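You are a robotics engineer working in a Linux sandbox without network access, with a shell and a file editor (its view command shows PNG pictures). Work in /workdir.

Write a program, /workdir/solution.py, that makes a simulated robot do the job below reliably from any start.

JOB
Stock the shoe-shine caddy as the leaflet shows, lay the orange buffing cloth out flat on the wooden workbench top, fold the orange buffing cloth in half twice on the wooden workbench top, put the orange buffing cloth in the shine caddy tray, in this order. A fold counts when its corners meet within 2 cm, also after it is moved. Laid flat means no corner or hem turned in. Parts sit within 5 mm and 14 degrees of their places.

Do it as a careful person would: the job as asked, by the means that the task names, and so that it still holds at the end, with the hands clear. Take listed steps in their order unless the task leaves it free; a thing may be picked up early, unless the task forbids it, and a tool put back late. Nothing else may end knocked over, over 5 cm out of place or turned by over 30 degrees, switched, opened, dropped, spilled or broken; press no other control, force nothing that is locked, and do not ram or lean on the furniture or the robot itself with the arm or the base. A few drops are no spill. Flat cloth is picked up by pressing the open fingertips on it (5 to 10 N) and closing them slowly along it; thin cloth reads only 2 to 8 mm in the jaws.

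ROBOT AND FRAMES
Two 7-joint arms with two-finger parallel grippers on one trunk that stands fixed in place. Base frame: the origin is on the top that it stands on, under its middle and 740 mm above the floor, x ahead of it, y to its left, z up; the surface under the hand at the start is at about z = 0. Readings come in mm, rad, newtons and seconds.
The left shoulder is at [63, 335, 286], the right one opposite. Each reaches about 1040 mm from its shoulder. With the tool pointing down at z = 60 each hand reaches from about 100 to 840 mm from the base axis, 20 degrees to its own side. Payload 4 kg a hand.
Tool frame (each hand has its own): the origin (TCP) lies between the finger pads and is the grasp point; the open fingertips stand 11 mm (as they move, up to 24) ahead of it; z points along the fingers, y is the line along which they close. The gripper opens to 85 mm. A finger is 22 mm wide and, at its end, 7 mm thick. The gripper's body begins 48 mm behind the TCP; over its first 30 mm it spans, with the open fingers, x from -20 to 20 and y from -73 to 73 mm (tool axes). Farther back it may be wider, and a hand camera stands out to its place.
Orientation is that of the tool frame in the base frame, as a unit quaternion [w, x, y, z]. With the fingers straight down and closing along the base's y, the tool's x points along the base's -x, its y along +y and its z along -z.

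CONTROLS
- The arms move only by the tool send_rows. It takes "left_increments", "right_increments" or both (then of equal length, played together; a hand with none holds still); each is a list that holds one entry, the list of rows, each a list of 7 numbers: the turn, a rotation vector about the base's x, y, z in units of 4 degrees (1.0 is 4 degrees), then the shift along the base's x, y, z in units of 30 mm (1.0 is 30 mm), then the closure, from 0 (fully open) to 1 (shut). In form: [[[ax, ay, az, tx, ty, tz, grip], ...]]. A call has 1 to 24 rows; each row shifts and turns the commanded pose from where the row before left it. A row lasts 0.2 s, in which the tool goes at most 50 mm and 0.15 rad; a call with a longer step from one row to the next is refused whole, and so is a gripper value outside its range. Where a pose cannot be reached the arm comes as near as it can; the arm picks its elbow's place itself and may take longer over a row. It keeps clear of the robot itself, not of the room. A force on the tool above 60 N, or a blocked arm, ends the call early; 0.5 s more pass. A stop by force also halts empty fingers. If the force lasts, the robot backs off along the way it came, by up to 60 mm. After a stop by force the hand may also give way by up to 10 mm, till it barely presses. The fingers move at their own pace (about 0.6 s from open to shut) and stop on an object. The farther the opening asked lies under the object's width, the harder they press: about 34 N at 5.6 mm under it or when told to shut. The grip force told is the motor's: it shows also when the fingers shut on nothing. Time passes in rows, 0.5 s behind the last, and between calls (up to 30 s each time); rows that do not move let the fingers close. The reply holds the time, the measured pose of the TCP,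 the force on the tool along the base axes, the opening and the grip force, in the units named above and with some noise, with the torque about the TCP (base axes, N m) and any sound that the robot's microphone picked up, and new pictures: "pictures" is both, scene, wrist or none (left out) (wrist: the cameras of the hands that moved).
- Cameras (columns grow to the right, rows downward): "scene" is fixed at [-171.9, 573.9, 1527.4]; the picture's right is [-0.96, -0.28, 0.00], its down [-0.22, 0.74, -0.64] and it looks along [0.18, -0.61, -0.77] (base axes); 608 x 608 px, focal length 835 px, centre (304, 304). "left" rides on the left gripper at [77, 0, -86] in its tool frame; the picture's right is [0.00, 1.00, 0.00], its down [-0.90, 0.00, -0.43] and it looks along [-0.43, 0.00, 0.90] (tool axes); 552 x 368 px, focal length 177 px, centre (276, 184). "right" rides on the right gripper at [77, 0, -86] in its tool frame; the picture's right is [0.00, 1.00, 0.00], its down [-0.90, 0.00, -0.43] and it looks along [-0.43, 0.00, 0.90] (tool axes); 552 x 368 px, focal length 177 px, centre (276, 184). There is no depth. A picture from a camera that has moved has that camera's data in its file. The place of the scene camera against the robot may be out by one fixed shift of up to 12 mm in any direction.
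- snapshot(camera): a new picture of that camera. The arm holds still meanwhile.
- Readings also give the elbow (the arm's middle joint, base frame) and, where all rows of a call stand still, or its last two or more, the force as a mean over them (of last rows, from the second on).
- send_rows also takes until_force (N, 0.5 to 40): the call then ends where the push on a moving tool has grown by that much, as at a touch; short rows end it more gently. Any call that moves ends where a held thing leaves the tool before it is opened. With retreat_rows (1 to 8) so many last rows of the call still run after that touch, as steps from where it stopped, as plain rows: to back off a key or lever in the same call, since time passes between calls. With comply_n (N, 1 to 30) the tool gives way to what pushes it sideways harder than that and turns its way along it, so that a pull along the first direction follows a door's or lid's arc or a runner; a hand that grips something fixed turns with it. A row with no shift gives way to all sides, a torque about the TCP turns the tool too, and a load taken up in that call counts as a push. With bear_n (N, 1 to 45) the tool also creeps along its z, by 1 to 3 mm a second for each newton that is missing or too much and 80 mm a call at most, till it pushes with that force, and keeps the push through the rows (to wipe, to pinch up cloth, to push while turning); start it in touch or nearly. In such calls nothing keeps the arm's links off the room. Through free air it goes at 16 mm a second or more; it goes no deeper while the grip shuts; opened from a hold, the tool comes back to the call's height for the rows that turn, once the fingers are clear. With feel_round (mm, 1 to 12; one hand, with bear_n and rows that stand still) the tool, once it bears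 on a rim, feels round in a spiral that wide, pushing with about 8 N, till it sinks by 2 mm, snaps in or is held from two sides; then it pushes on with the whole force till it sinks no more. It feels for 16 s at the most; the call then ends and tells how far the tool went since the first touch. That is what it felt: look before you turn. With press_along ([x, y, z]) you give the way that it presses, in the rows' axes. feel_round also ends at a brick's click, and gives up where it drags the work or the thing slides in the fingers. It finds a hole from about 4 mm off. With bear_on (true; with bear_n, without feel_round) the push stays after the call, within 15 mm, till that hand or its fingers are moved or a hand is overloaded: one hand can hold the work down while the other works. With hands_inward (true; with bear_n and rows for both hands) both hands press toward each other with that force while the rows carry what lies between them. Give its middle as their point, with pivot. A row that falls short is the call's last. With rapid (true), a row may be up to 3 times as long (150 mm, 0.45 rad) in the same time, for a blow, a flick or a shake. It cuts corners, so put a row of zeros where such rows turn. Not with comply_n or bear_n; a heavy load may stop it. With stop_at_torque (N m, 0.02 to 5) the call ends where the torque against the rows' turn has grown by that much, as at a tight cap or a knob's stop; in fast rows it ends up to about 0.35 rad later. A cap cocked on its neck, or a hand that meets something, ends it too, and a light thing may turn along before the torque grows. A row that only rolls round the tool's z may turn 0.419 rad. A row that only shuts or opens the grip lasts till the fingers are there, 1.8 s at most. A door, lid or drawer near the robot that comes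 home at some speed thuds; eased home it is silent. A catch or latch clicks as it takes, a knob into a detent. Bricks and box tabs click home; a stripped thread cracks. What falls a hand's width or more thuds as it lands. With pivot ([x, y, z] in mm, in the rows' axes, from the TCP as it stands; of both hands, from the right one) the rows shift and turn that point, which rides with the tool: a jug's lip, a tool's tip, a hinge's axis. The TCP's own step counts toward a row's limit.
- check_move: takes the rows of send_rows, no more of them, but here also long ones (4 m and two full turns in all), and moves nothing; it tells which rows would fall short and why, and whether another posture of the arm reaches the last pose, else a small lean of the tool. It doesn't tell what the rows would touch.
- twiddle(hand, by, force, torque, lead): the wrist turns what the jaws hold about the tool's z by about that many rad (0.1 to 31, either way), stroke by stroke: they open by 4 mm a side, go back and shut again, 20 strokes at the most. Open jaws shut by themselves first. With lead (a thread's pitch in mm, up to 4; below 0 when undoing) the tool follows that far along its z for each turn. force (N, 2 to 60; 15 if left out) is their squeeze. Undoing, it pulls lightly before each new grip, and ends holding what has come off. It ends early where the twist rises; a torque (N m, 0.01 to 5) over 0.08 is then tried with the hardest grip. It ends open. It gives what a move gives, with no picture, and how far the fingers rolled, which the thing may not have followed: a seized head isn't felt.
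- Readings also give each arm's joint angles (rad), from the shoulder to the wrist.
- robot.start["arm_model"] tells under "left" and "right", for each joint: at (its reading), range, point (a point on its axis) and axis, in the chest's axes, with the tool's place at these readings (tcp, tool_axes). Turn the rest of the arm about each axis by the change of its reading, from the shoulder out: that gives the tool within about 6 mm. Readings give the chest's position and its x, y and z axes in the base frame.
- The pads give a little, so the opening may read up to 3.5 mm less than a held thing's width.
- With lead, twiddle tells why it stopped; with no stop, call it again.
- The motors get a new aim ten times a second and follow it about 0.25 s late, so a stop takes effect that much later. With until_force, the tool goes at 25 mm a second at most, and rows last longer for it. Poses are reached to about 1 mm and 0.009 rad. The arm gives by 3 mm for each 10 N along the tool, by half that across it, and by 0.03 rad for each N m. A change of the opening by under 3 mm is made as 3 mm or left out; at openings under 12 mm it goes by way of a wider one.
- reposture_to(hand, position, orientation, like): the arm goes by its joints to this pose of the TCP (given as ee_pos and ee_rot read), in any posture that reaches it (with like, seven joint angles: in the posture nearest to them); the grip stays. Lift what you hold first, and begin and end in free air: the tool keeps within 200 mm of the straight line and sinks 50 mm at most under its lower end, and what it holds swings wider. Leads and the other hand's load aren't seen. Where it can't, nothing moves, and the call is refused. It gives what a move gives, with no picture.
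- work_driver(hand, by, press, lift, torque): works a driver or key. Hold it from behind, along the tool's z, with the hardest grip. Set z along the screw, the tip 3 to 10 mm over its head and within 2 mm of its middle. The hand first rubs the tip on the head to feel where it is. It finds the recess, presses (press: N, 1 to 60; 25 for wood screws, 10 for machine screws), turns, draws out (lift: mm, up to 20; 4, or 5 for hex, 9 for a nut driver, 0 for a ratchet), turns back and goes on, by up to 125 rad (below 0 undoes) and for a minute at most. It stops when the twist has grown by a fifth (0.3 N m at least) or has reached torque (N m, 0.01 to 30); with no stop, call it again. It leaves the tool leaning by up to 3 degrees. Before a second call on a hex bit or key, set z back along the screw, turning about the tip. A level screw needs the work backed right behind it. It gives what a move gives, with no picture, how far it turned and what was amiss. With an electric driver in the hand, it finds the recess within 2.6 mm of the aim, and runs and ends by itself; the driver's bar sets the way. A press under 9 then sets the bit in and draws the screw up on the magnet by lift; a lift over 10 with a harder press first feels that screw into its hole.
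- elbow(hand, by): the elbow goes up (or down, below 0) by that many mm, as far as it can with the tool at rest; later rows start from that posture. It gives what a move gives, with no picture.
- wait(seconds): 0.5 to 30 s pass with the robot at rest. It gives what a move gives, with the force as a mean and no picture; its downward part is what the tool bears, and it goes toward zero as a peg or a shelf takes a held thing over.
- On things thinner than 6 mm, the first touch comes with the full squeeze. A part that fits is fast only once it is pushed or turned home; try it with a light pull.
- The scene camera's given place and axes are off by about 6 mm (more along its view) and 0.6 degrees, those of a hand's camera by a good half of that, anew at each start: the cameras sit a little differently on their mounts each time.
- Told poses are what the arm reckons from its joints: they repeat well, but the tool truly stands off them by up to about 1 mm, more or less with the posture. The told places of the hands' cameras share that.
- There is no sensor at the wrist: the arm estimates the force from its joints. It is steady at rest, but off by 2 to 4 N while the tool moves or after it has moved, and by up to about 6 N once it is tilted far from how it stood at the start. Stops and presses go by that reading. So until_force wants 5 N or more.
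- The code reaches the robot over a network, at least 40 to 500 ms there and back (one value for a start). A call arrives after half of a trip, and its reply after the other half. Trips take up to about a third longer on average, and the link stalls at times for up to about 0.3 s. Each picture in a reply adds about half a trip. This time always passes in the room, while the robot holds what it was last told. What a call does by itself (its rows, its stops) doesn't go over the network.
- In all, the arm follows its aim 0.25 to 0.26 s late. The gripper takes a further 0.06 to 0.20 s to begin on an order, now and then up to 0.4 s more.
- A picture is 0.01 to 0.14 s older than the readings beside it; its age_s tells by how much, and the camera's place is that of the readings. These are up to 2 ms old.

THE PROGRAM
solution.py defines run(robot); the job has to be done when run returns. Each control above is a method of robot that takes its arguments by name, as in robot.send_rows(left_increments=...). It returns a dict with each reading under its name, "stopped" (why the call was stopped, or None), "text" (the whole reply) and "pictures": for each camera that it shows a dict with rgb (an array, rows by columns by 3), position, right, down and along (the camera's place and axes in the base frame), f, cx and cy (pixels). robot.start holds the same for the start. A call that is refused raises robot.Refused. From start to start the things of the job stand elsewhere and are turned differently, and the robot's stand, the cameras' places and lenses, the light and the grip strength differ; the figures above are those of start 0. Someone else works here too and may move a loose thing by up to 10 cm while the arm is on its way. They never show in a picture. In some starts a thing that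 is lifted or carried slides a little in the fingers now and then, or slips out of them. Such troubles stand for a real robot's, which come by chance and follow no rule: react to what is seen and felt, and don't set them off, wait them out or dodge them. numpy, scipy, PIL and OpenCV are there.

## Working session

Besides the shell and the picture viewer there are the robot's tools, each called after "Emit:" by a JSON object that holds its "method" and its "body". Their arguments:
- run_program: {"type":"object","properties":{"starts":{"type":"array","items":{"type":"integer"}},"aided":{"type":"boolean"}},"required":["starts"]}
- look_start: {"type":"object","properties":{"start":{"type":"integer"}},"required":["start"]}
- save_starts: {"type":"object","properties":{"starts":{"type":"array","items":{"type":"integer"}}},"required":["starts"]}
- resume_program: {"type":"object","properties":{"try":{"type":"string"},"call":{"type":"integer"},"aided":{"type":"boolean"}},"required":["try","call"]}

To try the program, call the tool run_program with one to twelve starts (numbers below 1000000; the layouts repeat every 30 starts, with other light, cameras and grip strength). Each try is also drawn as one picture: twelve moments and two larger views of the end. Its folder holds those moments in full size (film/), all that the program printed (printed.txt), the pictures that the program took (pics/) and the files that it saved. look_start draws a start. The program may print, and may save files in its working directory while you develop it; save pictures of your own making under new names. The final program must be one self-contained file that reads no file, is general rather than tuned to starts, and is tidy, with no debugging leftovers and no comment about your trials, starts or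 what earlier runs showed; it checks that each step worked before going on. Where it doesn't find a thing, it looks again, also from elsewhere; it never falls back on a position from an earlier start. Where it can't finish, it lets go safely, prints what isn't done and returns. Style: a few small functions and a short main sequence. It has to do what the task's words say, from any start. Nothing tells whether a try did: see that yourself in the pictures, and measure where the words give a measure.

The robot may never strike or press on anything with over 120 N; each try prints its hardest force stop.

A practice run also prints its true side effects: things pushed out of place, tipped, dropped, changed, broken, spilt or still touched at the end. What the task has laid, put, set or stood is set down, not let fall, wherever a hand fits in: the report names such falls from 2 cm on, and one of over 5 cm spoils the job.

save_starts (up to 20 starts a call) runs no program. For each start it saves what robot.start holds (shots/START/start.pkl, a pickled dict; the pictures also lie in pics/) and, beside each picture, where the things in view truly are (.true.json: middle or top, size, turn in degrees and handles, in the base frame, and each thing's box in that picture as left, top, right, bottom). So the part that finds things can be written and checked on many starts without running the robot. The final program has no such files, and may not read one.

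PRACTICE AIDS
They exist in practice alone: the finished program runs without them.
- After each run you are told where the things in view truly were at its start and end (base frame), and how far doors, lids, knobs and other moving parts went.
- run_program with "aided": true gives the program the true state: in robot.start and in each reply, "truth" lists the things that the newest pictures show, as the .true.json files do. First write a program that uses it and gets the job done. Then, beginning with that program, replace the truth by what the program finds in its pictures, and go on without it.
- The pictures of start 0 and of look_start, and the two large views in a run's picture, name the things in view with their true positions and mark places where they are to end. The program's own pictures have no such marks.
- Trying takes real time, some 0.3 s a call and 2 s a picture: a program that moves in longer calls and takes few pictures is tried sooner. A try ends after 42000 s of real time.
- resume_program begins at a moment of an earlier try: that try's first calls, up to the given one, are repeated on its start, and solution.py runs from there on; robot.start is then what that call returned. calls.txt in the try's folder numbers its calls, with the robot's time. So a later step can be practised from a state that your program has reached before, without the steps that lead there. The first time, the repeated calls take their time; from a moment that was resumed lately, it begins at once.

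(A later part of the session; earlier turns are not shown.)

```bash
cd /workdir; cat dev/p5_cloth.py | tail -n +421; cat dev/p6_main.py
```

```text
        return 100 * (hem_odds(sheet.ring, *pair) + sound * (sheet.share > 0.85) + (0.15 if keep else -0.3) * again ** 2)

    found, wanted = [], None
    path = np.array([[-400, 303, 0], [-170, 208, 0], [-75, 110, 0], [-20, 30, 0], [0, 22 if flip else 14, 0.0]])
    for pair in sorted(combinations(tips_of(sheet.ring), 2), key=worth, reverse=True)[:4]:
        if worth(pair) < -170 or found and worth(pair) + 150 < max(carry.merit for carry in found):
            break
        (left, right), lanes = corner_pinches(sheet, pair, flip, deeper), lanes_on(bench, 160, (90, -90), (0, -25, 25, -50, 50))
        if wanted and not flip:
            now = Frame(*(left.point + right.point)[:2] / 2, bearing(left.point - right.point) - np.pi / 2)
            lanes += [(merit + 60, lane) for merit, lane in lanes + lanes_on(bench, 160, (60, -60, 120, -120), (0, -50))
                      if touches_for(hands, [pinch.moved(now, lane) for pinch in wanted], bench.solids)]
        for carry in carries_to(lanes, hands, [left, right], path, bench):
            carry.merit, carry.taut, carry.pressed = carry.merit + worth(pair), True, not flip
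            found.append(carry)
        wanted = wanted or not found and (left, right)
    return found


def drags(hands, bench, sheet, held, top_only):
    """The ways to lift a heap by a likely corner, best the one that trailed farthest, and to trail it out.

    A narrow pinch well within the edges takes only the top one of several layers.
    """
    def worth(tip):
        return 100 * tip[2] + min((np.linalg.norm(sheet.ring[tip[0]] - point) for point in held), default=0) / 2

    (depth, gap), found = (42, 36) if top_only else (29, 48), []
    path = np.array([[-380, 390, 0], [-330, 350, 0], [-200, 200, 0], [-30, 30, 0], [0, 14, 0]])
    for tip in sorted(tips_of(sheet.ring), key=worth, reverse=True)[:4]:
        point = sheet.ring[tip[0]] + depth * heading(tip[1])
        pinch = Pinch(point, tip[1], gap, 0, (-0.8, 0.8), level=18 * in_caddy(bench.caddy, point))
        for carry in carries_to(lanes_on(bench, 160, (90, -90)), hands, [pinch], path, bench):
            carry.merit, carry.pressed = carry.merit + worth(tip), True
            found.append(carry)
    return found


def wipe(hands, bench, start, end, buckle=0):
    """Pins the cloth with one fingertip and wipes it out flat with the other, which glides just over it.

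    To buckle the cloth, that fingertip then draws it back by so much and lays it out again.
    """
    gap, out = np.linalg.norm(end - start), unit(end - start)
    carry = get_ready(hands, touches_for(hands, [Pinch(start, bearing(out) + np.pi / 2, gap, sweep=-out)], bench.solids))
    if carry:
        (hand, (pos, rot)), = carry.poses.items()
        carry.gap, roll = 14 if buckle else 0, (0.11 if buckle else 0.05) * np.cross(out, UP)
        pin = pos[1] - out * gap / 2 + tip_ahead(gap) * rot[1, :, 2]
        rot[1] = turn(roll) @ rot[1]
        pos[1] = pin + out * carry.gap / 2 - tip_ahead(carry.gap) * rot[1, :, 2]
        note('wipe', end, -out, hand, 0)
        if press_on(carry, 6) and stroke(carry, gap, 6, -roll * bool(buckle)) and buckle:
            grip([hand], gap, rows=3, bear_n=8)
            note('wipe', end, -out, hand, 1)
            stroke(carry, gap - buckle, 8)
            note('wipe', end, -out, hand, 1)
            stroke(carry, gap + 2, 6)
        lift_off([hand])
        note('wipe', end, -out, hand, 2)
    rise(hands, bench.solids)


def wipe_corner(hands, bench, sheet, k):
    corner, flap = sheet.corners[k], np.clip(sheet.blunt[k], 24, 34)
    edge = sheet.ring[np.linalg.norm(sheet.ring - corner, axis=1).argmin()]
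    inward = unit(sheet.middle - corner)
    inward = unit(edge - corner) if (edge - corner) @ inward > 10 else inward
    wipe(hands, bench, edge + (flap + 24) * inward, edge - min(flap, 58 - flap) * inward)


def unroll(hands, bench, sheet, k):
    """Draws the cloth back over a corner that is turned under, so that the bench brushes it out."""
    corner, flap = sheet.corners[k], max(sheet.blunt[k], 10)
    inward = unit(unit(sheet.corners[[k - 1, k - 3]] - corner).sum(0))
    wipe(hands, bench, corner + (2 * flap + 92) * inward, corner + (2 * flap + 16) * inward, buckle=min(2 * flap + 16, 56))


def uncurl(hands, bench, sheet, k):
    """Bends a corner the other way that springs back into a curl whenever it is wiped flat."""
    corner, depth = sheet.corners[k], np.clip(sheet.blunt[k] + 44, 54, 90)
    inward = unit(unit(sheet.corners[[k - 1, k - 3]] - corner).sum(0))
    wipe(hands, bench, corner + depth * inward, corner + 9 * inward, buckle=11 + depth / 5)


def tip_height(hands, bench, sheet, k):
    """How high a corner stands, told by how much farther out it seems to lie when it is seen from low down."""
    corner, out = sheet.corners[k], unit(sheet.corners[k] - sheet.middle)
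    view = look_from(hands[1], at_height(corner - 90 * out, 70), bearing(out), bench.solids + [hands[0].at_rest()], pitch=0.45)
    ring = cloth_outline(view, bench)
    if ring is None:
        return 0
    low, high = ((points @ out - np.maximum(abs(np.cross(points - corner, out)[:, 2]) - 25, 0)).max() for points in (ring, sheet.ring))
    note('tip', corner, view, low - high, (corner - view.eye) @ out / view.eye[2])
    return 3 + (low - high) / max((corner - view.eye) @ out / view.eye[2] - 0.3, 0.5)


def tug(hands, bench, a, b):
    """Presses the shut fingertips on the two ends of a hem and strokes outward, which draws its pleats out."""
    along = unit(b - a)
    for inset in (18, 55, 95):
        spots = [Pinch(corner + inset * np.cross(UP, along) + 24 * way, bearing(way), 0, leeway=np.array([1, -1, 2]) * np.pi / 4)
                 for corner, way in ((a, along), (b, -along))]
        carry = get_ready(hands, touches_for(hands, spots, bench.solids))
        if carry:
            break
    if carry and press_on(carry, 6):
        move({hand: (hand.pos - 16 * heading(spot.ridge), hand.rot) for hand, spot in zip(carry.poses, spots)}, step=3, bear_n=5)
        lift_off(hands)
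    rise(hands, bench.solids)


def is_near(point, others):
    return any(np.linalg.norm(point - other) < 75 for other in others)


def wipe_corners(hands, bench, sheet, held):
    """Wipes out the corners that are blunt, and those that were held if a side falls short there."""
    rough = [k for k in range(4) if sheet.blunt[k] > SHARP or max(sheet.lacking[[k - 1, k]]) > 15 and is_near(sheet.corners[k], held)]
    for k in rough:
        wipe_corner(hands, bench, sheet, k)
    if rough:
        sheet = find_cloth(hands, bench, sheet.middle)
        note('flat', sheet, 'w')
    return sheet


def uncurl_corners(hands, bench, sheet, suspects):
    """Looks at these corners from low down and uncurls those that stand up."""
    for _ in range(3):
        raised = [k for k in range(4) if is_near(sheet.corners[k], suspects) and tip_height(hands, bench, sheet, k) > RAISED]
        rise(hands, bench.solids)
        if not raised or not sheet.is_spread():
            break
        for k in raised:
            uncurl(hands, bench, sheet, k)
        suspects, sheet = sheet.corners[raised], find_cloth(hands, bench, sheet.middle)
        note('flat', sheet, 'u')
    return sheet


def tug_hems(hands, bench, sheet):
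    """Tugs the hems that are short or ragged, the worst first, for as long as that helps."""
    stubborn = []
    for _ in range(6):
        sides = [k for k in np.argsort(-sheet.flaws) if sheet.flaws[k] > 8 and not is_near(sheet.side(k).mean(0), stubborn)]
        if not sides or len(stubborn) + sheet.is_flat() > 1 or not sheet.is_whole(60, 15, 26):
            break
        tug(hands, bench, *sheet.side(sides[0]))
        before, sheet = sheet, find_cloth(hands, bench, sheet.middle)
        note('flat', sheet, 't')
        if before.flaws.sum() - sheet.flaws.sum() < max(4, before.flaws[sides[0]] / 4):
            stubborn.append(before.side(sides[0]).mean(0))
    return sheet


def smooth(hands, bench, sheet, held):
    """Wipes out the corners and tugs the hems of a cloth that lies nearly flat; once more if little is left to do."""
    for _ in range(2):
        sheet = wipe_corners(hands, bench, sheet, held)
        sheet = tug_hems(hands, bench, uncurl_corners(hands, bench, sheet, sheet.corners[sheet.blunt > SHARP]))
        if sheet.is_flat():
            sheet = uncurl_corners(hands, bench, sheet, sheet.corners)
        if sheet.is_flat() or not sheet.is_whole(22, 15, 16):
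            break
    return sheet


def stalled(shares):
    """Whether spreading has ceased to open the cloth."""
    return any(len(shares) > n and max(shares[-n:]) < min(shares[-n - 1] + 0.06, limit) for n, limit in ((3, 0.62), (5, 0.8)))


def flatten(hands, bench, sheet):
    """Spreads and smooths the cloth till its outline is that of the whole square.

    A heap, or cloth that stays doubled, is drawn out first. A corner or hem that stays turned under is flipped to the top.
    """
    held, shares, heaps, misses, slips = [], [], 0, 0, 0
    while hands[1].time < PATIENCE:
        shares, heaps, deeper = shares + [sheet.share], (heaps + 1) * (sheet.share < 0.28), 7 * (slips % 3)
        carry = not heaps and not stalled(shares) and get_ready(
            hands, misses % 4 == 2 and spreads(hands, bench, sheet, held, deeper, flip=True) or spreads(hands, bench, sheet, held, deeper))
        if not carry:
            carry, shares = get_ready(hands, drags(hands, bench, sheet, held, top_only=heaps % 5 > 2 or stalled(shares))), []
        require(carry, 'no edge of the cloth is within reach')
        done = lay_down(carry)
        held = [pos for pos, _ in carry.at(-1 if done else 1).values()]
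        rise(hands, bench.solids)
        sheet = find_cloth(hands, bench, carry.lane.world([-CLOTH / 2, 0, 0]) if done else sheet.middle)
        note('flat', sheet, ('Fs'[carry.pressed] if carry.taut else 'dD'[carry.gap == 36]) + 'x' * (not done))
        if done and sheet.is_spread():
            sheet = smooth(hands, bench, sheet, held)
            if sheet.is_flat():
                return sheet
        misses, slips = (misses + done) * (sheet.share > 0.76), (slips + 1) * (not done)
    raise Unfinished('the cloth does not lie flat')


def fold_once(hands, bench, sheet):
    """Lifts the cloth by the ends of a middle line and lays it down doubled. Returns the strip and the way its hems face."""
    lanes = [(merit - 40 * abs(lane.axes[:, 0] @ bench.brink.axes[:, 0]), lane) for merit, lane in lanes_on(bench, 75, range(0, 360, 30), (0, -60, -110))]
    carries = []
    for k, roll in product(range(4), (0.4, 0.2, 0)):
        ends = sheet.side(k).mean(0), sheet.side(k - 2).mean(0)
        pinches = [Pinch(end + 14 * unit(other - end), bearing(other - end), 40) for end, other in permutations(ends)]
        laying = trailing((sheet.sides[k] - 40) / 2 + 6, 12, roll)
        for carry in carries_to([(merit + 200 * roll, lane) for merit, lane in lanes], hands, pinches, laying, bench):
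            carry.size = (SHORT / 2, LONG) if sheet.sides[[k, k - 2]].mean() < sheet.sides.mean() else (LONG / 2, SHORT)
            carries.append(carry)
    carry = get_ready(hands, carries)
    require(carry and lay_down(carry), 'the cloth did not stay in hand for its first fold')
    rise(hands, bench.solids)
    strip = find_cloth(hands, bench, carry.lane.world([-65, 0, 0]))
    note('f1', strip, carry.lane)
    require(strip.fits(carry.size, 15, 9, 12, 11), 'the corners of the first fold do not meet')
    return strip, -carry.lane.axes[:, 0]


# ---------------------------------------------------------------- at the bench's edge

# Rows of the fingertips' place and the hand's roll.
TAKING = [(110, 0, 230, 0.55), (90, 0, 100, 1.0), (60, 0, 4, 1.4), (-18, 0, 4, 1.4)]
FOLDING = [(0, 0, 14, 1.15), (-10, 0, 30, 0.8), (-45, 0, 66, 0.2), (-68, 0, 84, -0.05), (-96, 0, 84, -0.3), (-124, 0, 54, -0.65),
           (-150, 0, 29, -0.8)]
LIFTING = [(0, 0, 14, 1.15), (-8, 0, 50, 0.9), (-55, 0, 160, 0.4), (-110, 0, 330, 0)]
STOWING = [(-290, -50, 365, 0.3), (-255, -48, 275, 0.4), (-200, -30, 210, 0.55), (-110, -8, 125, 0.75), (-30, 0, 62, 0.85),
           (0, 0, 47, 0.85)]


def slides(hands, bench, middle, out, stations):
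    """The ways to press on the middle of folded cloth and slide it through stations, each a place by the brink and a turn."""
    pinch = Pinch(middle, bearing(out) + np.pi / 2, 70, level=4)
    stations = [(*bench.brink.local(middle)[:2], 0)] + stations
    x, y, turns = np.concatenate([np.linspace(a, b, 4)[1:] for a, b in zip(stations, stations[1:])]).T
    points = bench.brink.world(np.c_[x, y, 0 * x + pinch.point[2]])
    return carries_for(hands, [pinch], [(points, turns, 0 * points)], bench.solids)


def slide(carry):
    (hand, (pos, rot)), = carry.poses.items()
    if press_on(carry, 7):
        for place, axes in zip(pos[2:], rot[2:]):
            move({hand: (at_height(place, hand.pos[2]), axes)}, step=14, angle=0.06, bear_n=6)
    shift([hand], 30 * UP, step=10)
    return rot[-1] @ rot[1].T


def bring_to_brink(hands, bench, sheet, out, overhang, diagonal=False):
    """Turns and slides folded cloth till the side or corner that points that way overhangs the bench's edge.

    Returns the frame in which to grip it, the cloth's length behind the grip and its length in the grip.
    """
    brink, length = bench.brink, 0
    for _ in range(7):
        back, front = sheet.axis(out, diagonal)
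        out, length = unit(front - back), np.linalg.norm(front - back) if brink.local(front)[0] < 0 or not length else length
        angle, (x, y, _) = wrapped(brink.yaw - bearing(out)), brink.local(back + length * out)
        if abs(angle) < 0.1 and abs(x - overhang) < 5 and abs(y) < 8:
            return Frame(*(back + (length + 4 - x) * out)[:2], bearing(out)), length + 4 - x, x - 4
        middle = back + length / 2 * out
        halt = max(brink.local(middle)[0], -200 - length / 2)
        ways = [[(halt, 0, angle), (overhang - length / 2, 0, angle)]] if abs(angle) < 0.4 else []
        ways += [[(min(halt, limit), 0, share * angle)] for share in (1, 0.5) for limit in (-180, -260, -340)]
        carry = next(filter(None, (get_ready(hands, slides(hands, bench, middle, out, way)) for way in ways)), None)
        require(carry, 'the folded cloth is out of reach')
        turned = slide(carry) @ out
        rise(hands, bench.solids)
        (pos, _), = carry.at(-1).values()
        sheet = find_cloth(hands, bench, pos, 180 + length)
        out = turned if sheet.misfit(pos, turned, diagonal) < sheet.misfit(middle, out, diagonal) + 25 else out
        note('slid', sheet, brink)
    raise Unfinished('the folded cloth does not slide to the edge of the bench')


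def rolled(frame, rows, facing, pitch=0.0):
    """The poses for rows of the fingertips' place in the frame and of the roll that points them back along its x."""
    rows = np.array(rows, float)
    rots = turn(times(rows[:, 3], frame.axes[:, 1])) @ pointing(frame.yaw + facing * np.pi / 2, pitch)
    return list(zip(frame.world(rows[:, :3]) - tip_ahead(0) * rots[..., 2], rots))


def ease_of(hand, poses, solids):
    """The room that a way leaves, less a toll if the wrist comes near its stop or has to go right round."""
    pos, rot = poses_along(hand, poses)
    twist = hand.posture(pos, rot)[1][:, 6]
    return min(hand.room(pos, rot, 10, solids).min(), 15) - 30 * max(*abs(twist), 2.4) - 100 * (np.ptp(twist) > 4.5)


def follow(hand, poses, **options):
    return move(*({hand: pose} for pose in poses), **options)


def shut_upward(hand):
    """Shuts the fingers so that the lower tip rises straight up, behind any cloth that droops over it."""
    gaps, lower = np.linspace(OPEN, 0, 15)[1:], -np.sign(hand.rot[2, 1]) * hand.rot[:, 1]
    tips = times(tip_ahead(gaps) - tip_ahead(OPEN), hand.rot[:, 2]) + times((gaps - OPEN) / 2, lower)
    return send({hand: [(hand.pos - at_height(tip, 0), hand.rot) for tip in tips]}, {hand: gaps})


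def take_by_faces(hand, ways, solids):
    """Grips the cloth that overhangs the bench, on the easiest of these ways that the arm can follow, and goes that way."""
    hand.opening = OPEN
    for way in sorted(ways, key=lambda way: -ease_of(hand, way, solids))[:5]:
        if swing(hand, *way[0]) and can_move(*({hand: pose} for pose in way[1:])):
            held = follow(hand, way[1:len(TAKING) - 1], step=20) and follow(hand, way[len(TAKING) - 1:len(TAKING)], step=20)
            held = held and shut_upward(hand) and holds_cloth(hand)
            note('at', 'grip', CTX['bench'].brink)
            return held and follow(hand, way[len(TAKING):], step=20, angle=0.06) and holds_cloth(hand)
    return False


def slip_out(hand, solids):
    grip([hand], 16, 3)
    shift([hand], -45 * hand.rot[:, 2], step=8)
    rise([hand], solids)


def fold_again(hands, bench, strip, hems):
    """Takes one end of the strip at the bench's edge and lays it on the other. Returns the packet and the way its loose corners face."""
    right, hem_side = hands[1], np.sign(hems @ bench.brink.axes[:, 1] + 0.01)
    frame, behind, depth = bring_to_brink(hands, bench, strip, hem_side * np.cross(hems, UP), 25)
    rows = np.add(TAKING + FOLDING + [(depth - behind - 3, 0, 15, -0.8)], [0, 12 * hem_side, 0, 0])
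    pitches = np.where(rows[:, 2] > 80, 0.03, 0.015)  # the wrist has to lean clear of its own shoulder
    ways = [rolled(frame, rows, facing, size * side * pitches) for size, side, facing in product(range(1, 12), (1, -1), (1, -1))]
    require(take_by_faces(right, ways, bench.solids), 'the second fold did not come off')
    note('at', 'f2', bench.brink)
    slip_out(right, bench.solids)
    packet = find_cloth(hands, bench, frame.world([75 - behind, 0, 0]), 400)
    note('f2', packet, bench.brink)
    miss = 2 * packet.length(frame.axes[:, 0]) - strip.length(np.cross(hems, UP))
    require(-16 < miss < 12 and packet.fits([SHORT / 2, LONG / 2], 18, 10, 12, 11), 'the corners of the second fold do not meet')
    return packet, frame.axes @ [-1, hem_side, 0]


def stow(hands, bench, packet, tips):
    """Takes the four loose corners together at the bench's edge, and trails the packet into the tray along a diagonal."""
    look_for_caddy(hands[1], bench)
    right, tray = hands[1], bench.caddy.world(TRAY)
    frame, behind, depth = bring_to_brink(hands, bench, packet, tips, 32, diagonal=True)
    lanes = [Frame(*(tray + (behind - depth) / 2 * heading(yaw))[:2], yaw) for yaw in bench.caddy.yaw + np.radians([135, 45, -135, -45])]
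    down = max((rolled(lane, STOWING, facing) for lane in lanes for facing in (1, -1)), key=lambda way: ease_of(right, way, bench.solids))
    require(take_by_faces(right, [rolled(frame, TAKING + LIFTING, facing) for facing in (1, -1)], bench.solids)
            and right.gap > FOUR_LAYERS, 'the four corners did not come up together')
    halfway = right.shoulder + 300 * heading(np.mean([bearing(pos - right.shoulder) for pos in (right.pos, down[0][0])]))
    require(swing(right, at_height(halfway, 370), right.way((right.pos, right.rot), down[0], [0.5])[0][1]) and swing(right, *down[0])
            and follow(right, [down[1]] * 8, step=20) and right.gap > FOUR_LAYERS, 'the folded cloth did not get to the tray')
    note('at', 'hang', lanes[0])
    follow(right, down[2:], step=16)
    note('at', 'laid', lanes[0])
    slip_out(right, bench.solids)
    packet = find_cloth(hands, bench, tray, 400)
    note('f3', packet, lanes[0])
    inside = abs(bench.caddy.local(packet.ring) - TRAY)[:, :2].max() < 108
    require(inside and packet.fits([SHORT / 2, LONG / 2], 22, 11, 14, 12), 'the cloth does not lie neatly in the tray')


# ---------------------------------------------------------------- the job

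def let_go(hands, bench):
    """Sets down cloth that is still in hand, and lifts the hands clear."""
    for hand in hands:
        if holds_cloth(hand) and hand.pos[2] > 120:
            down = pointing(bearing(hand.shoulder - bench.middle))
            travel(hand, hand.eased(at_height(bench.middle, 50), down, bench.solids)[:2], bench.solids, high=True)
        if hand.opening < 16:
            slip_out(hand, bench.solids)
    rise(hands, bench.solids)


def put_cloth_away(hands, bench):
    """Lays the cloth flat, folds it twice and stows it; after a step that fails, it begins again."""
    measure_brink(hands, bench)
    for _ in range(8):
        try:
            sheet = flatten(hands, bench, find_cloth(hands, bench, bench.middle + 220 * bench.brink.axes[:, 0]))
            strip, hems = fold_once(hands, bench, sheet)
            packet, tips = fold_again(hands, bench, strip, hems)
            return stow(hands, bench, packet, tips)
        except (Unfinished, hands[1].robot.Refused) as trouble:
            let_go(hands, bench)
            require(hands[1].time < PATIENCE, f'{trouble}, and it is not folded and in the tray')
            print(f'Beginning again, since {trouble}.')
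    raise Unfinished('the cloth is not folded and in the tray')


def run(robot):
    hands = [Hand(robot, side) for side in ('left', 'right')]
    try:
        bench = survey(hands)
        stock_caddy(hands[1], bench)
        place = bench.leaflet
        try:
            slide_leaflet(hands, bench, Frame(*bench.frame.world([170, 345, 0])[:2], bench.frame.yaw), 50)
            put_cloth_away(hands, bench)
        finally:
            slide_leaflet(hands, bench, place, 20)
        print('The caddy is stocked, and the folded cloth lies in its tray.')
    except (Unfinished, robot.Refused) as trouble:
        print(f'Not done: {trouble}.')
```

```bash
cd /workdir; cat dev/p0_head.py dev/p1_view.py dev/p2_arm.py
```

```text
"""Stocks the shoe-shine caddy, then lays the buffing cloth flat, folds it twice and puts it in the tray.

Lengths are in mm and angles in rad, in the robot's base frame unless a name says otherwise.
"""
from contextlib import suppress
from itertools import combinations, permutations, product, takewhile

import cv2
import numpy as np
from scipy import ndimage
from scipy.spatial.transform import Rotation

UP = np.array([0.0, 0.0, 1.0])
EDGE_STRENGTH = 0.5
OPEN = 85.0
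UPPER_ARM, FOREARM, HAND = 421.0, 314.0, 310.0


# ---------------------------------------------------------------- geometry and pictures

def unit(v):
    v = np.asarray(v, float)
    return v / np.maximum(np.linalg.norm(v, axis=-1, keepdims=True), 1e-9)


def dot(a, b):
    return (a * b).sum(-1)


def arccos(value):
    return np.arccos(np.clip(value, -1, 1))


def wrapped(angle):
    return (angle + np.pi) % (2 * np.pi) - np.pi


def times(lengths, vectors):
    return np.asarray(lengths, float)[..., None] * vectors


def turn(rotvec):
    shape = np.shape(rotvec)
    return Rotation.from_rotvec(np.reshape(rotvec, (-1, 3))).as_matrix().reshape(shape + (3,))


def between(a, b):
    """The turn from axes a to axes b, as a rotation vector."""
    return Rotation.from_matrix(b @ a.T).as_rotvec()


def heading(angle):
    return np.stack([np.cos(angle), np.sin(angle), np.zeros(np.shape(angle))], -1)


def bearing(v):
    return np.arctan2(v[..., 1], v[..., 0])


def at_height(point, z):
    return np.array([point[0], point[1], z], float)


class Frame:
    """A place on the bench: an origin and a turn about the vertical."""

    def __init__(self, x, y, yaw):
        self.origin, self.yaw, self.axes = np.array([x, y, 0.0]), yaw, turn(UP * yaw)

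    def world(self, local):
        return np.asarray(local, float) @ self.axes.T + self.origin

    def local(self, world):
        return (np.asarray(world, float) - self.origin) @ self.axes


class View:
    """A hand camera's picture. The mount is the camera's shift and turn against its told place."""

    def __init__(self, picture, pos, rot, gap, mount):
        self.picture, self.pos, self.rot, self.gap, self.f = picture, pos, rot, gap, picture['f']
        self.middle = np.array([picture['cx'], picture['cy']]) - 0.5
        self.remount(mount)
        self.tones, self.edges = tones(picture['rgb']), edge_image(picture['rgb'])
        self.lines = cv2.GaussianBlur(cv2.morphologyEx(self.edges[..., 1], cv2.MORPH_TOPHAT, np.ones((7, 7))), (0, 0), 0.5)
        self.free = np.zeros(self.tones.shape[:2], np.float32)
        self.free[3:int(self.project(pos + rot @ [23, 0, -48])[1]), 3:-3] = 1
        finger = [(x * half, gap / 2 + y, z) for half, ys, z in ((12, (-1, 9), tip_ahead(gap) + 1), (14, (-1, 18), tip_ahead(gap) - 36),
                                                                 (20, (0, 34), -40), (20, (-15, 40), -50)) for x in (-1, 1) for y in ys]
        for side, piece in product((-1, 1), (finger[:12], finger[8:])):
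            corners = self.project(pos + np.multiply(piece, [1, side, 1]) @ rot.T)
            cv2.fillConvexPoly(self.free, cv2.convexHull(corners.round().astype(np.int32)), 0)

    def remount(self, mount):
        told = np.array([self.picture[name] for name in ('right', 'down', 'along')], float)
        self.axes, self.eye = turn(mount[3:]) @ told, self.picture['position'] + mount[:3] @ told

    def project(self, points):
        d = (np.asarray(points, float) - self.eye) @ self.axes.T
        return self.middle + self.f * d[..., :2] / np.maximum(d[..., 2:], 1.0)

    def at(self, image, points):
        return sample(image, self.project(points))

    def sees(self, points):
        return self.at(self.free, points) > 0.9

    def drawn(self, edges, shown=True):
        """The pixels of edge points and of their neighbours along the edge, and which of them can be seen."""
        return self.project(np.stack([edges[:, 0], edges[:, 0] + edges[:, 1]], 1)), self.sees(edges[:, 0]) & shown


def sample(image, pixels):
    """The image's values at the pixels (any array of column, row pairs); zero outside it."""
    flat = np.asarray(pixels, np.float32).reshape(-1, 2)
    padded = np.resize(flat, (len(flat) // 1024 + 1, 1024, 2))
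    values = cv2.remap(image, padded, None, cv2.INTER_LINEAR)
    return values.reshape(-1, *image.shape[2:])[:len(flat)].reshape(pixels.shape[:-1] + image.shape[2:])


def line(a, b, count):
    """Points along a straight edge, each with its direction."""
    a, b = np.array(a, float), np.array(b, float)
    share = (np.arange(count)[:, None] + 0.5) / count
    return np.stack([a + share * (b - a), np.tile(unit(b - a), (count, 1))], 1)


def circle(centre, radius, count):
    """Points round a level circle, each with its direction."""
    angle = np.arange(count) * 2 * np.pi / count
    out = np.stack([np.cos(angle), np.sin(angle), 0 * angle], 1)
    return np.stack([centre + radius * out, np.cross(UP, out)], 1)


def placed(edges, axes, origin):
    moved = edges @ axes.T
    moved[:, 0] += origin
    return moved


def nearest_edges(image, pixels, normals, reach):
    """How far along each normal the clearest edge lies (in a grey image: the clearest line), and how strong it is."""
    steps = np.arange(-reach - 1, reach + 1.01, 0.5)
    along = normals[:, ::-1] * [1, -1]
    lines = pixels[:, None] + steps[:, None] * normals[:, None]
    profile = sum(sample(image, lines + side * along[:, None]) for side in (-1, 0, 1)) / 3
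    slope = profile[:, 1:-1] if image.ndim == 2 else np.linalg.norm(profile[:, 2:] - profile[:, :-2], axis=-1)
    peak = (slope[:, 1:-1] >= slope[:, :-2]) & (slope[:, 1:-1] >= slope[:, 2:])
    merit = slope[:, 1:-1] * peak * np.exp(-0.7 * (steps[2:-2] / reach) ** 2)
    rows, best = np.arange(len(pixels)), merit.argmax(1) + 1
    before, top, after = slope[rows, best - 1], slope[rows, best], slope[rows, best + 1]
    shift = np.clip(0.25 * (before - after) / np.minimum(before - 2 * top + after, -1e-6), -0.5, 0.5)
    return steps[best + 1] + shift, top * (merit.max(1) > 0)


def fit_edges(outline, guess, spread, images, reaches):
    """Moves a model till its outline lies on the edges in the images.

    outline(x) gives the model as drawn in each image. Returns x and the share of the outline that is borne out.
    """
    guess, spread = np.array(guess, float), np.array(spread, float)
    x = guess.copy()
    for reach in reaches:
        drawn = outline(x)
        normals = [unit(ends[:, 1] - ends[:, 0])[:, ::-1] * [1, -1] for ends, _ in drawn]
        found = [nearest_edges(image, ends[:, 0], normal, reach)
                 for image, (ends, _), normal in zip(images, drawn, normals)]
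        offset, strength = np.concatenate(found, axis=1)
        seen, normals = np.concatenate([seen for _, seen in drawn]), np.concatenate(normals)

        def across(state):
            return (np.concatenate([ends[:, 0] for ends, _ in outline(state)]) * normals).sum(1)

        now = across(x)
        slopes = np.stack([(across(x + 0.01 * step) - now) / 0.01 for step in np.diag(spread)], 1)
        trust, step = seen * np.clip(strength / EDGE_STRENGTH, 0, 1) ** 2, np.zeros(len(x))
        for _ in range(5):
            weight = trust / (1 + ((offset - slopes @ step) / (0.25 * reach)) ** 2)
            step = np.linalg.solve(slopes.T @ (slopes * weight[:, None]) + 4 * np.eye(len(x)),
                                   slopes.T @ (weight * offset) - 4 * (x - guess) / spread)
        x = x + step * spread
    agreed = trust * np.exp(-(offset - slopes @ step) ** 2)
    return x, agreed.sum() / max(seen.sum(), 1)


def edge_image(rgb):
    """A smoothed picture in which edges in the shade count nearly as much as those in the light."""
    return cv2.GaussianBlur(np.sqrt(rgb.astype(np.float32) + 10), (0, 0), 0.6)



def tones(rgb):
    """How red, how yellow, how light and how rosy each pixel is."""
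    red, green, blue = cv2.split(np.log(cv2.GaussianBlur(rgb.astype(np.float32), (0, 0), 0.6) + 6))
    return np.dstack([red - green, green - blue, red, red - 1.6 * green + 0.6 * blue])


# ---------------------------------------------------------------- arms

HOVER = 310.0
RESTS = {'left': (60, 15, 430, 0.6), 'right': (290, -480, 390, 2.5)}
LEANS = np.r_[[0 * UP], 0.22 * heading(np.arange(6) * np.pi / 3), 0.46 * heading((np.arange(8) + 0.5) * np.pi / 4)]


class Unfinished(Exception):
    """A step of the job could not be done."""


def require(done, otherwise):
    if not done:
        raise Unfinished(otherwise)


def pointing(yaw, pitch=0.0):
    """Tool axes with the fingers down and the camera behind them as seen along yaw.

    A pitch above zero swings the fingers away from the camera's side.
    """
    return turn(times(yaw, UP)) @ turn(times(pitch, [0, -1, 0])) @ np.diag([-1.0, 1.0, -1.0])


def tip_ahead(gap):
    """How far the fingertips stand ahead of the TCP."""
    return 24 - 13 * (gap / OPEN) ** 2.4


def hand_balls(gap):
    """Balls (x, y, z, radius in the tool frame) that fill the hand."""
    finger = [(x, 3.5, z, 3.7) for x in (-7.5, 7.5) for z in (-3.7, -15)]
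    finger += [(0, 7, -33, 12), (0, 13, -50, 15), (0, 11, -73, 20)]
    fingers = [(x, side * (gap / 2 + y), tip_ahead(gap) + z, r) for x, y, z, r in finger for side in (-1, 1)]
    fingers += [(0, side * y, z, 9) for y, z in ((55 + 0.08 * gap, -63 - 0.28 * gap), (41 + 0.28 * gap, -45 - 0.22 * gap)) for side in (-1, 1)]
    body = [(0, 0, -88, 40), (0, 0, -130, 43), (0, 0, -190, 48), (0, 0, -250, 48), (0, 0, -HAND, 56), (50, 0, -105, 18),
            (86, 0, -102, 26), (52, 26, -165, 27), (52, -26, -165, 27), (-48, 0, -118, 20)]
    return np.array(fingers + body, float)


class Hand:
    """One arm, with its latest readings. Methods that take a pose also take arrays of poses."""

    def __init__(self, robot, side):
        self.robot, self.side, self.model, self.walls = robot, side, robot.start['arm_model'][side], [SLAB]
        self.shoulder = robot.start['chest position'] + at_height(self.model['point'][0], 0)
        self.mount, self.rest = np.zeros(6), (np.array(RESTS[side][:3], float), pointing(RESTS[side][3]))
        self.read(robot.start)
        self.opening = OPEN

    def read(self, reply):
        self.pos = np.array(reply[self.side + '_ee_pos'], float)
        self.rot = Rotation.from_quat(np.roll(reply[self.side + '_ee_rot'], -1)).as_matrix()
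        self.gap, self.force = reply[self.side + '_finger_gap'], np.array(reply[self.side + '_contact_force'], float)
        self.joints, self.time = reply[self.side + '_joint angles'], reply['time_s']

    def raise_elbow(self):
        """Brings an elbow that has strayed to the side back to the top."""
        if abs(self.joints[2]) > 0.22:
            with suppress(self.robot.Refused):
                self.read(self.robot.elbow(hand=self.side, by=60))

    def look(self):
        return View(self.robot.snapshot(camera=self.side)['pictures'][self.side], self.pos, self.rot, self.gap, self.mount)

    def posture(self, pos, rot):
        """The elbow, the joint angles and the room left to the arm's limits, with the elbow at its highest."""
        out = pos - HAND * rot[..., 2] - self.shoulder
        span, azimuth = np.linalg.norm(out, axis=-1), bearing(out)
        shoulder = arccos(out[..., 2] / span) - arccos((UPPER_ARM ** 2 + span ** 2 - FOREARM ** 2) / (2 * UPPER_ARM * span))
        upper = times(np.sin(shoulder), heading(azimuth)) + times(np.cos(shoulder), UP)
        fore, across = unit(out - UPPER_ARM * upper), heading(azimuth + np.pi / 2)
        hinge = np.cross(fore, rot[..., 2])
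        swivel = np.arctan2(dot(hinge, np.cross(across, fore)), dot(hinge, across))
        bend, twist = arccos(dot(fore, rot[..., 2])), np.arctan2(dot(hinge, rot[..., 0]), -dot(hinge, rot[..., 1]))
        inward, sideways = bend * np.cos(swivel), bend * np.sin(swivel)
        sideways = np.sign(sideways) * np.maximum(abs(sideways) - 0.3, 0)  # the elbow takes up a small sideways bend
        flip = np.where(-inward > abs(sideways), -1, 1)
        roll = np.arctan2(flip * sideways, flip * inward)
        twist = wrapped(twist + swivel - roll)
        angles = np.min([2.04 - bend, 3.05 - abs(twist), shoulder + 0.45], axis=0)
        joints = [azimuth, shoulder, 0 * span, arccos(dot(upper, fore)), roll, flip * bend, twist]
        return self.shoulder + UPPER_ARM * upper, np.stack(joints, -1), np.min([span - 243, 730 - span, 150 * angles], axis=0)

    def elbows(self, path):
        """Where the elbow drifts while the tool follows a path, the joints turning as little as they can."""
        joints, model, elbows = np.array(self.joints, float), self.model, []
        for goal, aim in path + path[-1:]:
            origin, rot, points, axes = self.robot.start['chest position'], np.eye(3), [], []
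            for axis, point, angle in zip(model['axis'], model['point'], joints - model['at']):
                points, axes = points + [origin + rot @ point], axes + [rot @ axis]
                rot = turn(angle * axes[-1]) @ rot
                origin = points[-1] - rot @ point
            pos, rot = origin + rot @ model['tcp'], rot @ np.transpose(model['tool_axes'])
            slopes = np.c_[np.cross(axes, pos - points), np.multiply(axes, 300)]
            joints += slopes @ np.linalg.solve(slopes.T @ slopes + 100 * np.eye(6), np.r_[goal - pos, 300 * between(rot, aim)])
            joints = np.clip(joints, *np.transpose(model['range']))
            elbows.append(points[3])
        return np.array(elbows)

    def balls(self, pos, rot, gap):
        """The centres and the radii of balls that fill the hand and the arm."""
        hand, elbow, wrist = hand_balls(gap), self.posture(pos, rot)[0], pos - HAND * rot[..., 2]
        arm = [wrist + k / 4 * (elbow - wrist) for k in (1, 2, 3, 4)] + [elbow + k / 5 * (self.shoulder - elbow) for k in (1, 2, 3)]
        centres = hand[:, :3] @ np.swapaxes(rot, -1, -2) + pos[..., None, :]
        return np.concatenate([centres, np.stack(arm, -2)], -2), np.r_[hand[:, 3], 56, 56, 56, 70, 56, 56, 56]

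    def room(self, pos, rot, gap, solids):
        """The least room that a pose leaves, to the arm's limits or to the solids."""
        return np.minimum(self.posture(pos, rot)[2], clearance(*self.balls(pos, rot, gap), solids))

    def eased(self, point, rot, solids, ahead=0.0, gap=OPEN):
        """The pose that puts the place so far ahead of the TCP on the point, leant to gain room; and that room."""
        rots = turn(LEANS) @ rot[..., None, :, :]
        room = self.room(point[..., None, :] - ahead * rots[..., 2], rots, gap, solids)
        best = (np.minimum(room, 25) - 20 * np.linalg.norm(LEANS, axis=1)).argmax(-1)[..., None]
        rot = np.take_along_axis(rots, best[..., None, None], -3)[..., 0, :, :]
        return point - ahead * rot[..., 2], rot, np.take_along_axis(room, best, -1)[..., 0]

    def rests(self):
        return np.linalg.norm(self.pos - self.rest[0]) < 20

    def at_rest(self):
        return Solid(self.rest[0] + 180 * UP, [85, 0, 205])

    def way(self, start, goal, shares):
        """Poses on the straight way; the turn about the vertical goes the way round that the wrist can follow."""
        ends = []
        for pos, rot in (start, goal):
            lean = unit(np.cross(-UP, rot[:, 2])) * arccos(-rot[2, 2])
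            about = np.pi + self.posture(pos, rot)[1][[0, 6]].sum()
            ends.append(np.r_[pos, lean, about + wrapped(bearing(-turn(-lean) @ rot[:, 0]) - about)])
        states = ends[0] + np.outer(shares, ends[1] - ends[0])
        return list(zip(states[:, :3], turn(states[:, 3:6]) @ pointing(states[:, 6])))


def rows_for(paths, openings):
    return {hand.side + '_increments': [[
        [*np.degrees(between(a[1], b[1])) / 4, *(b[0] - a[0]) / 30, float(np.clip(1 - opening / OPEN, 0, 1))]
        for a, b, opening in zip([(hand.pos, hand.rot)] + path, path, openings[hand])]] for hand, path in paths.items()}


def send(paths, openings, **options):
    """Plays one pose and one opening a row. Returns False if the hands did not get to the end."""
    hands = list(paths)
    for first in range(0, len(paths[hands[0]]), 24):
        part, opening = ({hand: rows[hand][first:first + 24] for hand in hands} for rows in (paths, openings))
        reply = hands[0].robot.send_rows(**rows_for(part, opening), **options)
        for hand in hands:
            hand.read(reply)
            hand.opening = opening[hand][-1]
        if reply['stopped'] or any(np.linalg.norm(hand.pos - part[hand][-1][0]) > 12
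                                   or np.linalg.norm(between(hand.rot, part[hand][-1][1])) > 0.09 for hand in hands):
            return False
    return True


def paths_through(goals, step, angle):
    paths = {hand: [(hand.pos, hand.rot)] for hand in goals[0]}
    for goal in goals:
        rows = 1
        for hand, path in paths.items():
            fine = hand.way(path[-1], goal[hand], np.linspace(0, 1, 11))
            rows = max(rows, np.linalg.norm(fine[-1][0] - fine[0][0]) / step,
                       10 * max(np.linalg.norm(between(a[1], b[1])) for a, b in zip(fine, fine[1:])) / angle)
        for hand, path in paths.items():
            path += hand.way(path[-1], goal[hand], np.linspace(0, 1, int(np.ceil(rows)) + 1)[1:])
    return {hand: path[1:] for hand, path in paths.items()}


def move(*goals, step=42, angle=0.125, **options):
    """Takes the hands through the goals, each a dict of hand to pose. Returns whether they got there."""
    paths = paths_through(goals, step, angle)
    return send(paths, {hand: [hand.opening] * len(path) for hand, path in paths.items()}, **options)


def can_move(*goals):
    """Whether the arms can follow the goals, with their elbows clear of the walls."""
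    for hand, path in paths_through(goals, 20, 0.07).items():
        room = clearance(hand.elbows(path)[:, None], 80, hand.walls)
        if room.min() < min(room[0] - 3, 0):
            return False
    paths = paths_through(goals, 1000, 1.5)
    robot = next(iter(paths)).robot
    try:
        reply = robot.check_move(**rows_for(paths, {hand: [hand.opening] * len(path) for hand, path in paths.items()}))
    except robot.Refused:
        return False
    return 'would fall short' not in reply['text']


def grip(hands, opening, rows=1, **options):
    """Brings the fingers to an opening."""
    return send({hand: [(hand.pos, hand.rot)] * rows for hand in hands},
                {hand: np.linspace(hand.opening, opening, rows + 1)[1:] for hand in hands}, **options)


def shift(hands, by, **options):
    return move({hand: (hand.pos + by, hand.rot) for hand in hands}, **options)


def rise(hands, solids):
    low = [hand for hand in hands if hand.pos[2] < HOVER - 10]
    return not low or move({hand: hand.eased(at_height(hand.pos, HOVER), hand.rot, solids, gap=hand.opening)[:2] for hand in low})


def swing(hand, pos, rot):
    """Goes to a pose high over the bench and takes up the posture with the elbow at its highest."""
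    like = hand.posture(pos, rot)[1] * np.where(np.arange(7) % 2, 1, hand.model['axis'][0][2])
    try:
        hand.read(hand.robot.reposture_to(hand=hand.side, position=pos.tolist(), like=like.tolist(),
                                          orientation=np.roll(Rotation.from_matrix(rot).as_quat(), 1).tolist()))
    except hand.robot.Refused:
        return can_move({hand: (pos, rot)}) and move({hand: (pos, rot)})
    return np.linalg.norm(hand.pos - pos) < 6


def stand_by(hand):
    """Takes a hand out of the way, to its own side."""
    return hand.rests() or swing(hand, *hand.rest)


def take_places(hands, poses):
    """Swings the hands to their poses or out of the way; if they cannot pass each other, by way of their rests.

    With a wall at its back, the left arm has no room to swing round the right one.
    """
    def go(hand):
        return swing(hand, *poses[hand]) if hand in poses else stand_by(hand)

    (left, right), order = hands, sorted(hands[::-1], key=lambda hand: hand in poses)
    if clearance(left.shoulder[None], 250, left.walls) < 0 and (left in poses or not left.rests()) and stand_by(right):
        order = hands
    if all(map(go, order)):
        return True
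    for hand in hands + hands:
        stand_by(hand)
    return all(map(go, order))


def poses_along(hand, poses):
    """The places and the axes of the tool at short steps along a way."""
    steps = [step for a, b in zip(poses, poses[1:]) for step in hand.way(a, b, np.linspace(0, 1, 13))]
    return tuple(np.array(values) for values in zip(*steps))


def travel(hand, pose, solids, high=False):
    """Takes a hand to a pose, over whatever stands between. By the high way the arm also takes up its best posture."""
    for up in () if high else (0, 60, 130):
        way = [(at_height(pos, max(hand.pos[2], pose[0][2]) + up), rot) for pos, rot in ((hand.pos, hand.rot), pose)]
        goals = [{hand: step} for step in way + [pose]]
        if hand.room(*poses_along(hand, way), hand.opening, solids).min() > 12 and can_move(*goals):
            return move(*goals)
    over = [hand.eased(at_height(pos, max(pos[2], HOVER)), rot, solids)[:2] for pos, rot in ((hand.pos, hand.rot), pose)]
    return move({hand: over[0]}) and swing(hand, *over[1]) and move({hand: pose})


def look_from(hand, point, yaw, solids, high=False, pitch=0.0):
    """Takes a picture from the point, or from as much higher as it takes to have room."""
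    hand.opening = OPEN
    for up in (0, 40, 80, 140, 220):
        pos, rot, room = hand.eased(point + UP * up, pointing(yaw, pitch), solids)
        if room > 4 and travel(hand, (pos, rot), solids, high):
            break
    return hand.look()


class Solid:
    """A box, or a cylinder about its own z whose half sizes are (radius, 0, half its length)."""

    def __init__(self, centre, half, axes=np.eye(3)):
        self.centre, self.half, self.axes = np.array(centre, float), np.array(half, float), axes

    def distance(self, points):
        x, y, z = np.abs(np.tensordot(self.axes, points - self.centre, (0, -1)))
        x, y = (np.hypot(x, y), 0 * y - 1e3) if self.half[1] == 0 else (x, y)
        x, y, z = x - self.half[0], y - self.half[1], z - self.half[2]
        outside = np.sqrt(np.maximum(x, 0) ** 2 + np.maximum(y, 0) ** 2 + np.maximum(z, 0) ** 2)
        return outside + np.minimum(np.maximum(np.maximum(x, y), z), 0)


SLAB = Solid([0, 0, -500], [3000, 3000, 500])


def clearance(centres, radii, solids):
    return np.min([(solid.distance(centres) - radii).min(-1) for solid in solids], axis=0)


def apart(a, b):
    """The room between two arms, each given by its balls."""
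    (centres_a, radii_a), (centres_b, radii_b) = ((centres[..., radii > 10, :], radii[radii > 10]) for centres, radii in (a, b))
    distance = np.linalg.norm(centres_a[..., None, :] - centres_b[..., None, :, :], axis=-1)
    return (distance - radii_a[:, None] - radii_b).min((-1, -2))


def robot_solids(hands):
    """The mast between the arms, and the arms' pedestals."""
    mast = [Solid([0, 0, 48], [50, 0, 48]), Solid([-18, 0, 106], [88, 30, 16]),
            Solid([-106, 0, 500], [20, 0, 410], turn([0, -0.265, 0]))]
    return mast + [Solid(at_height(hand.shoulder, 170), [48, 0, 170]) for hand in hands]
```

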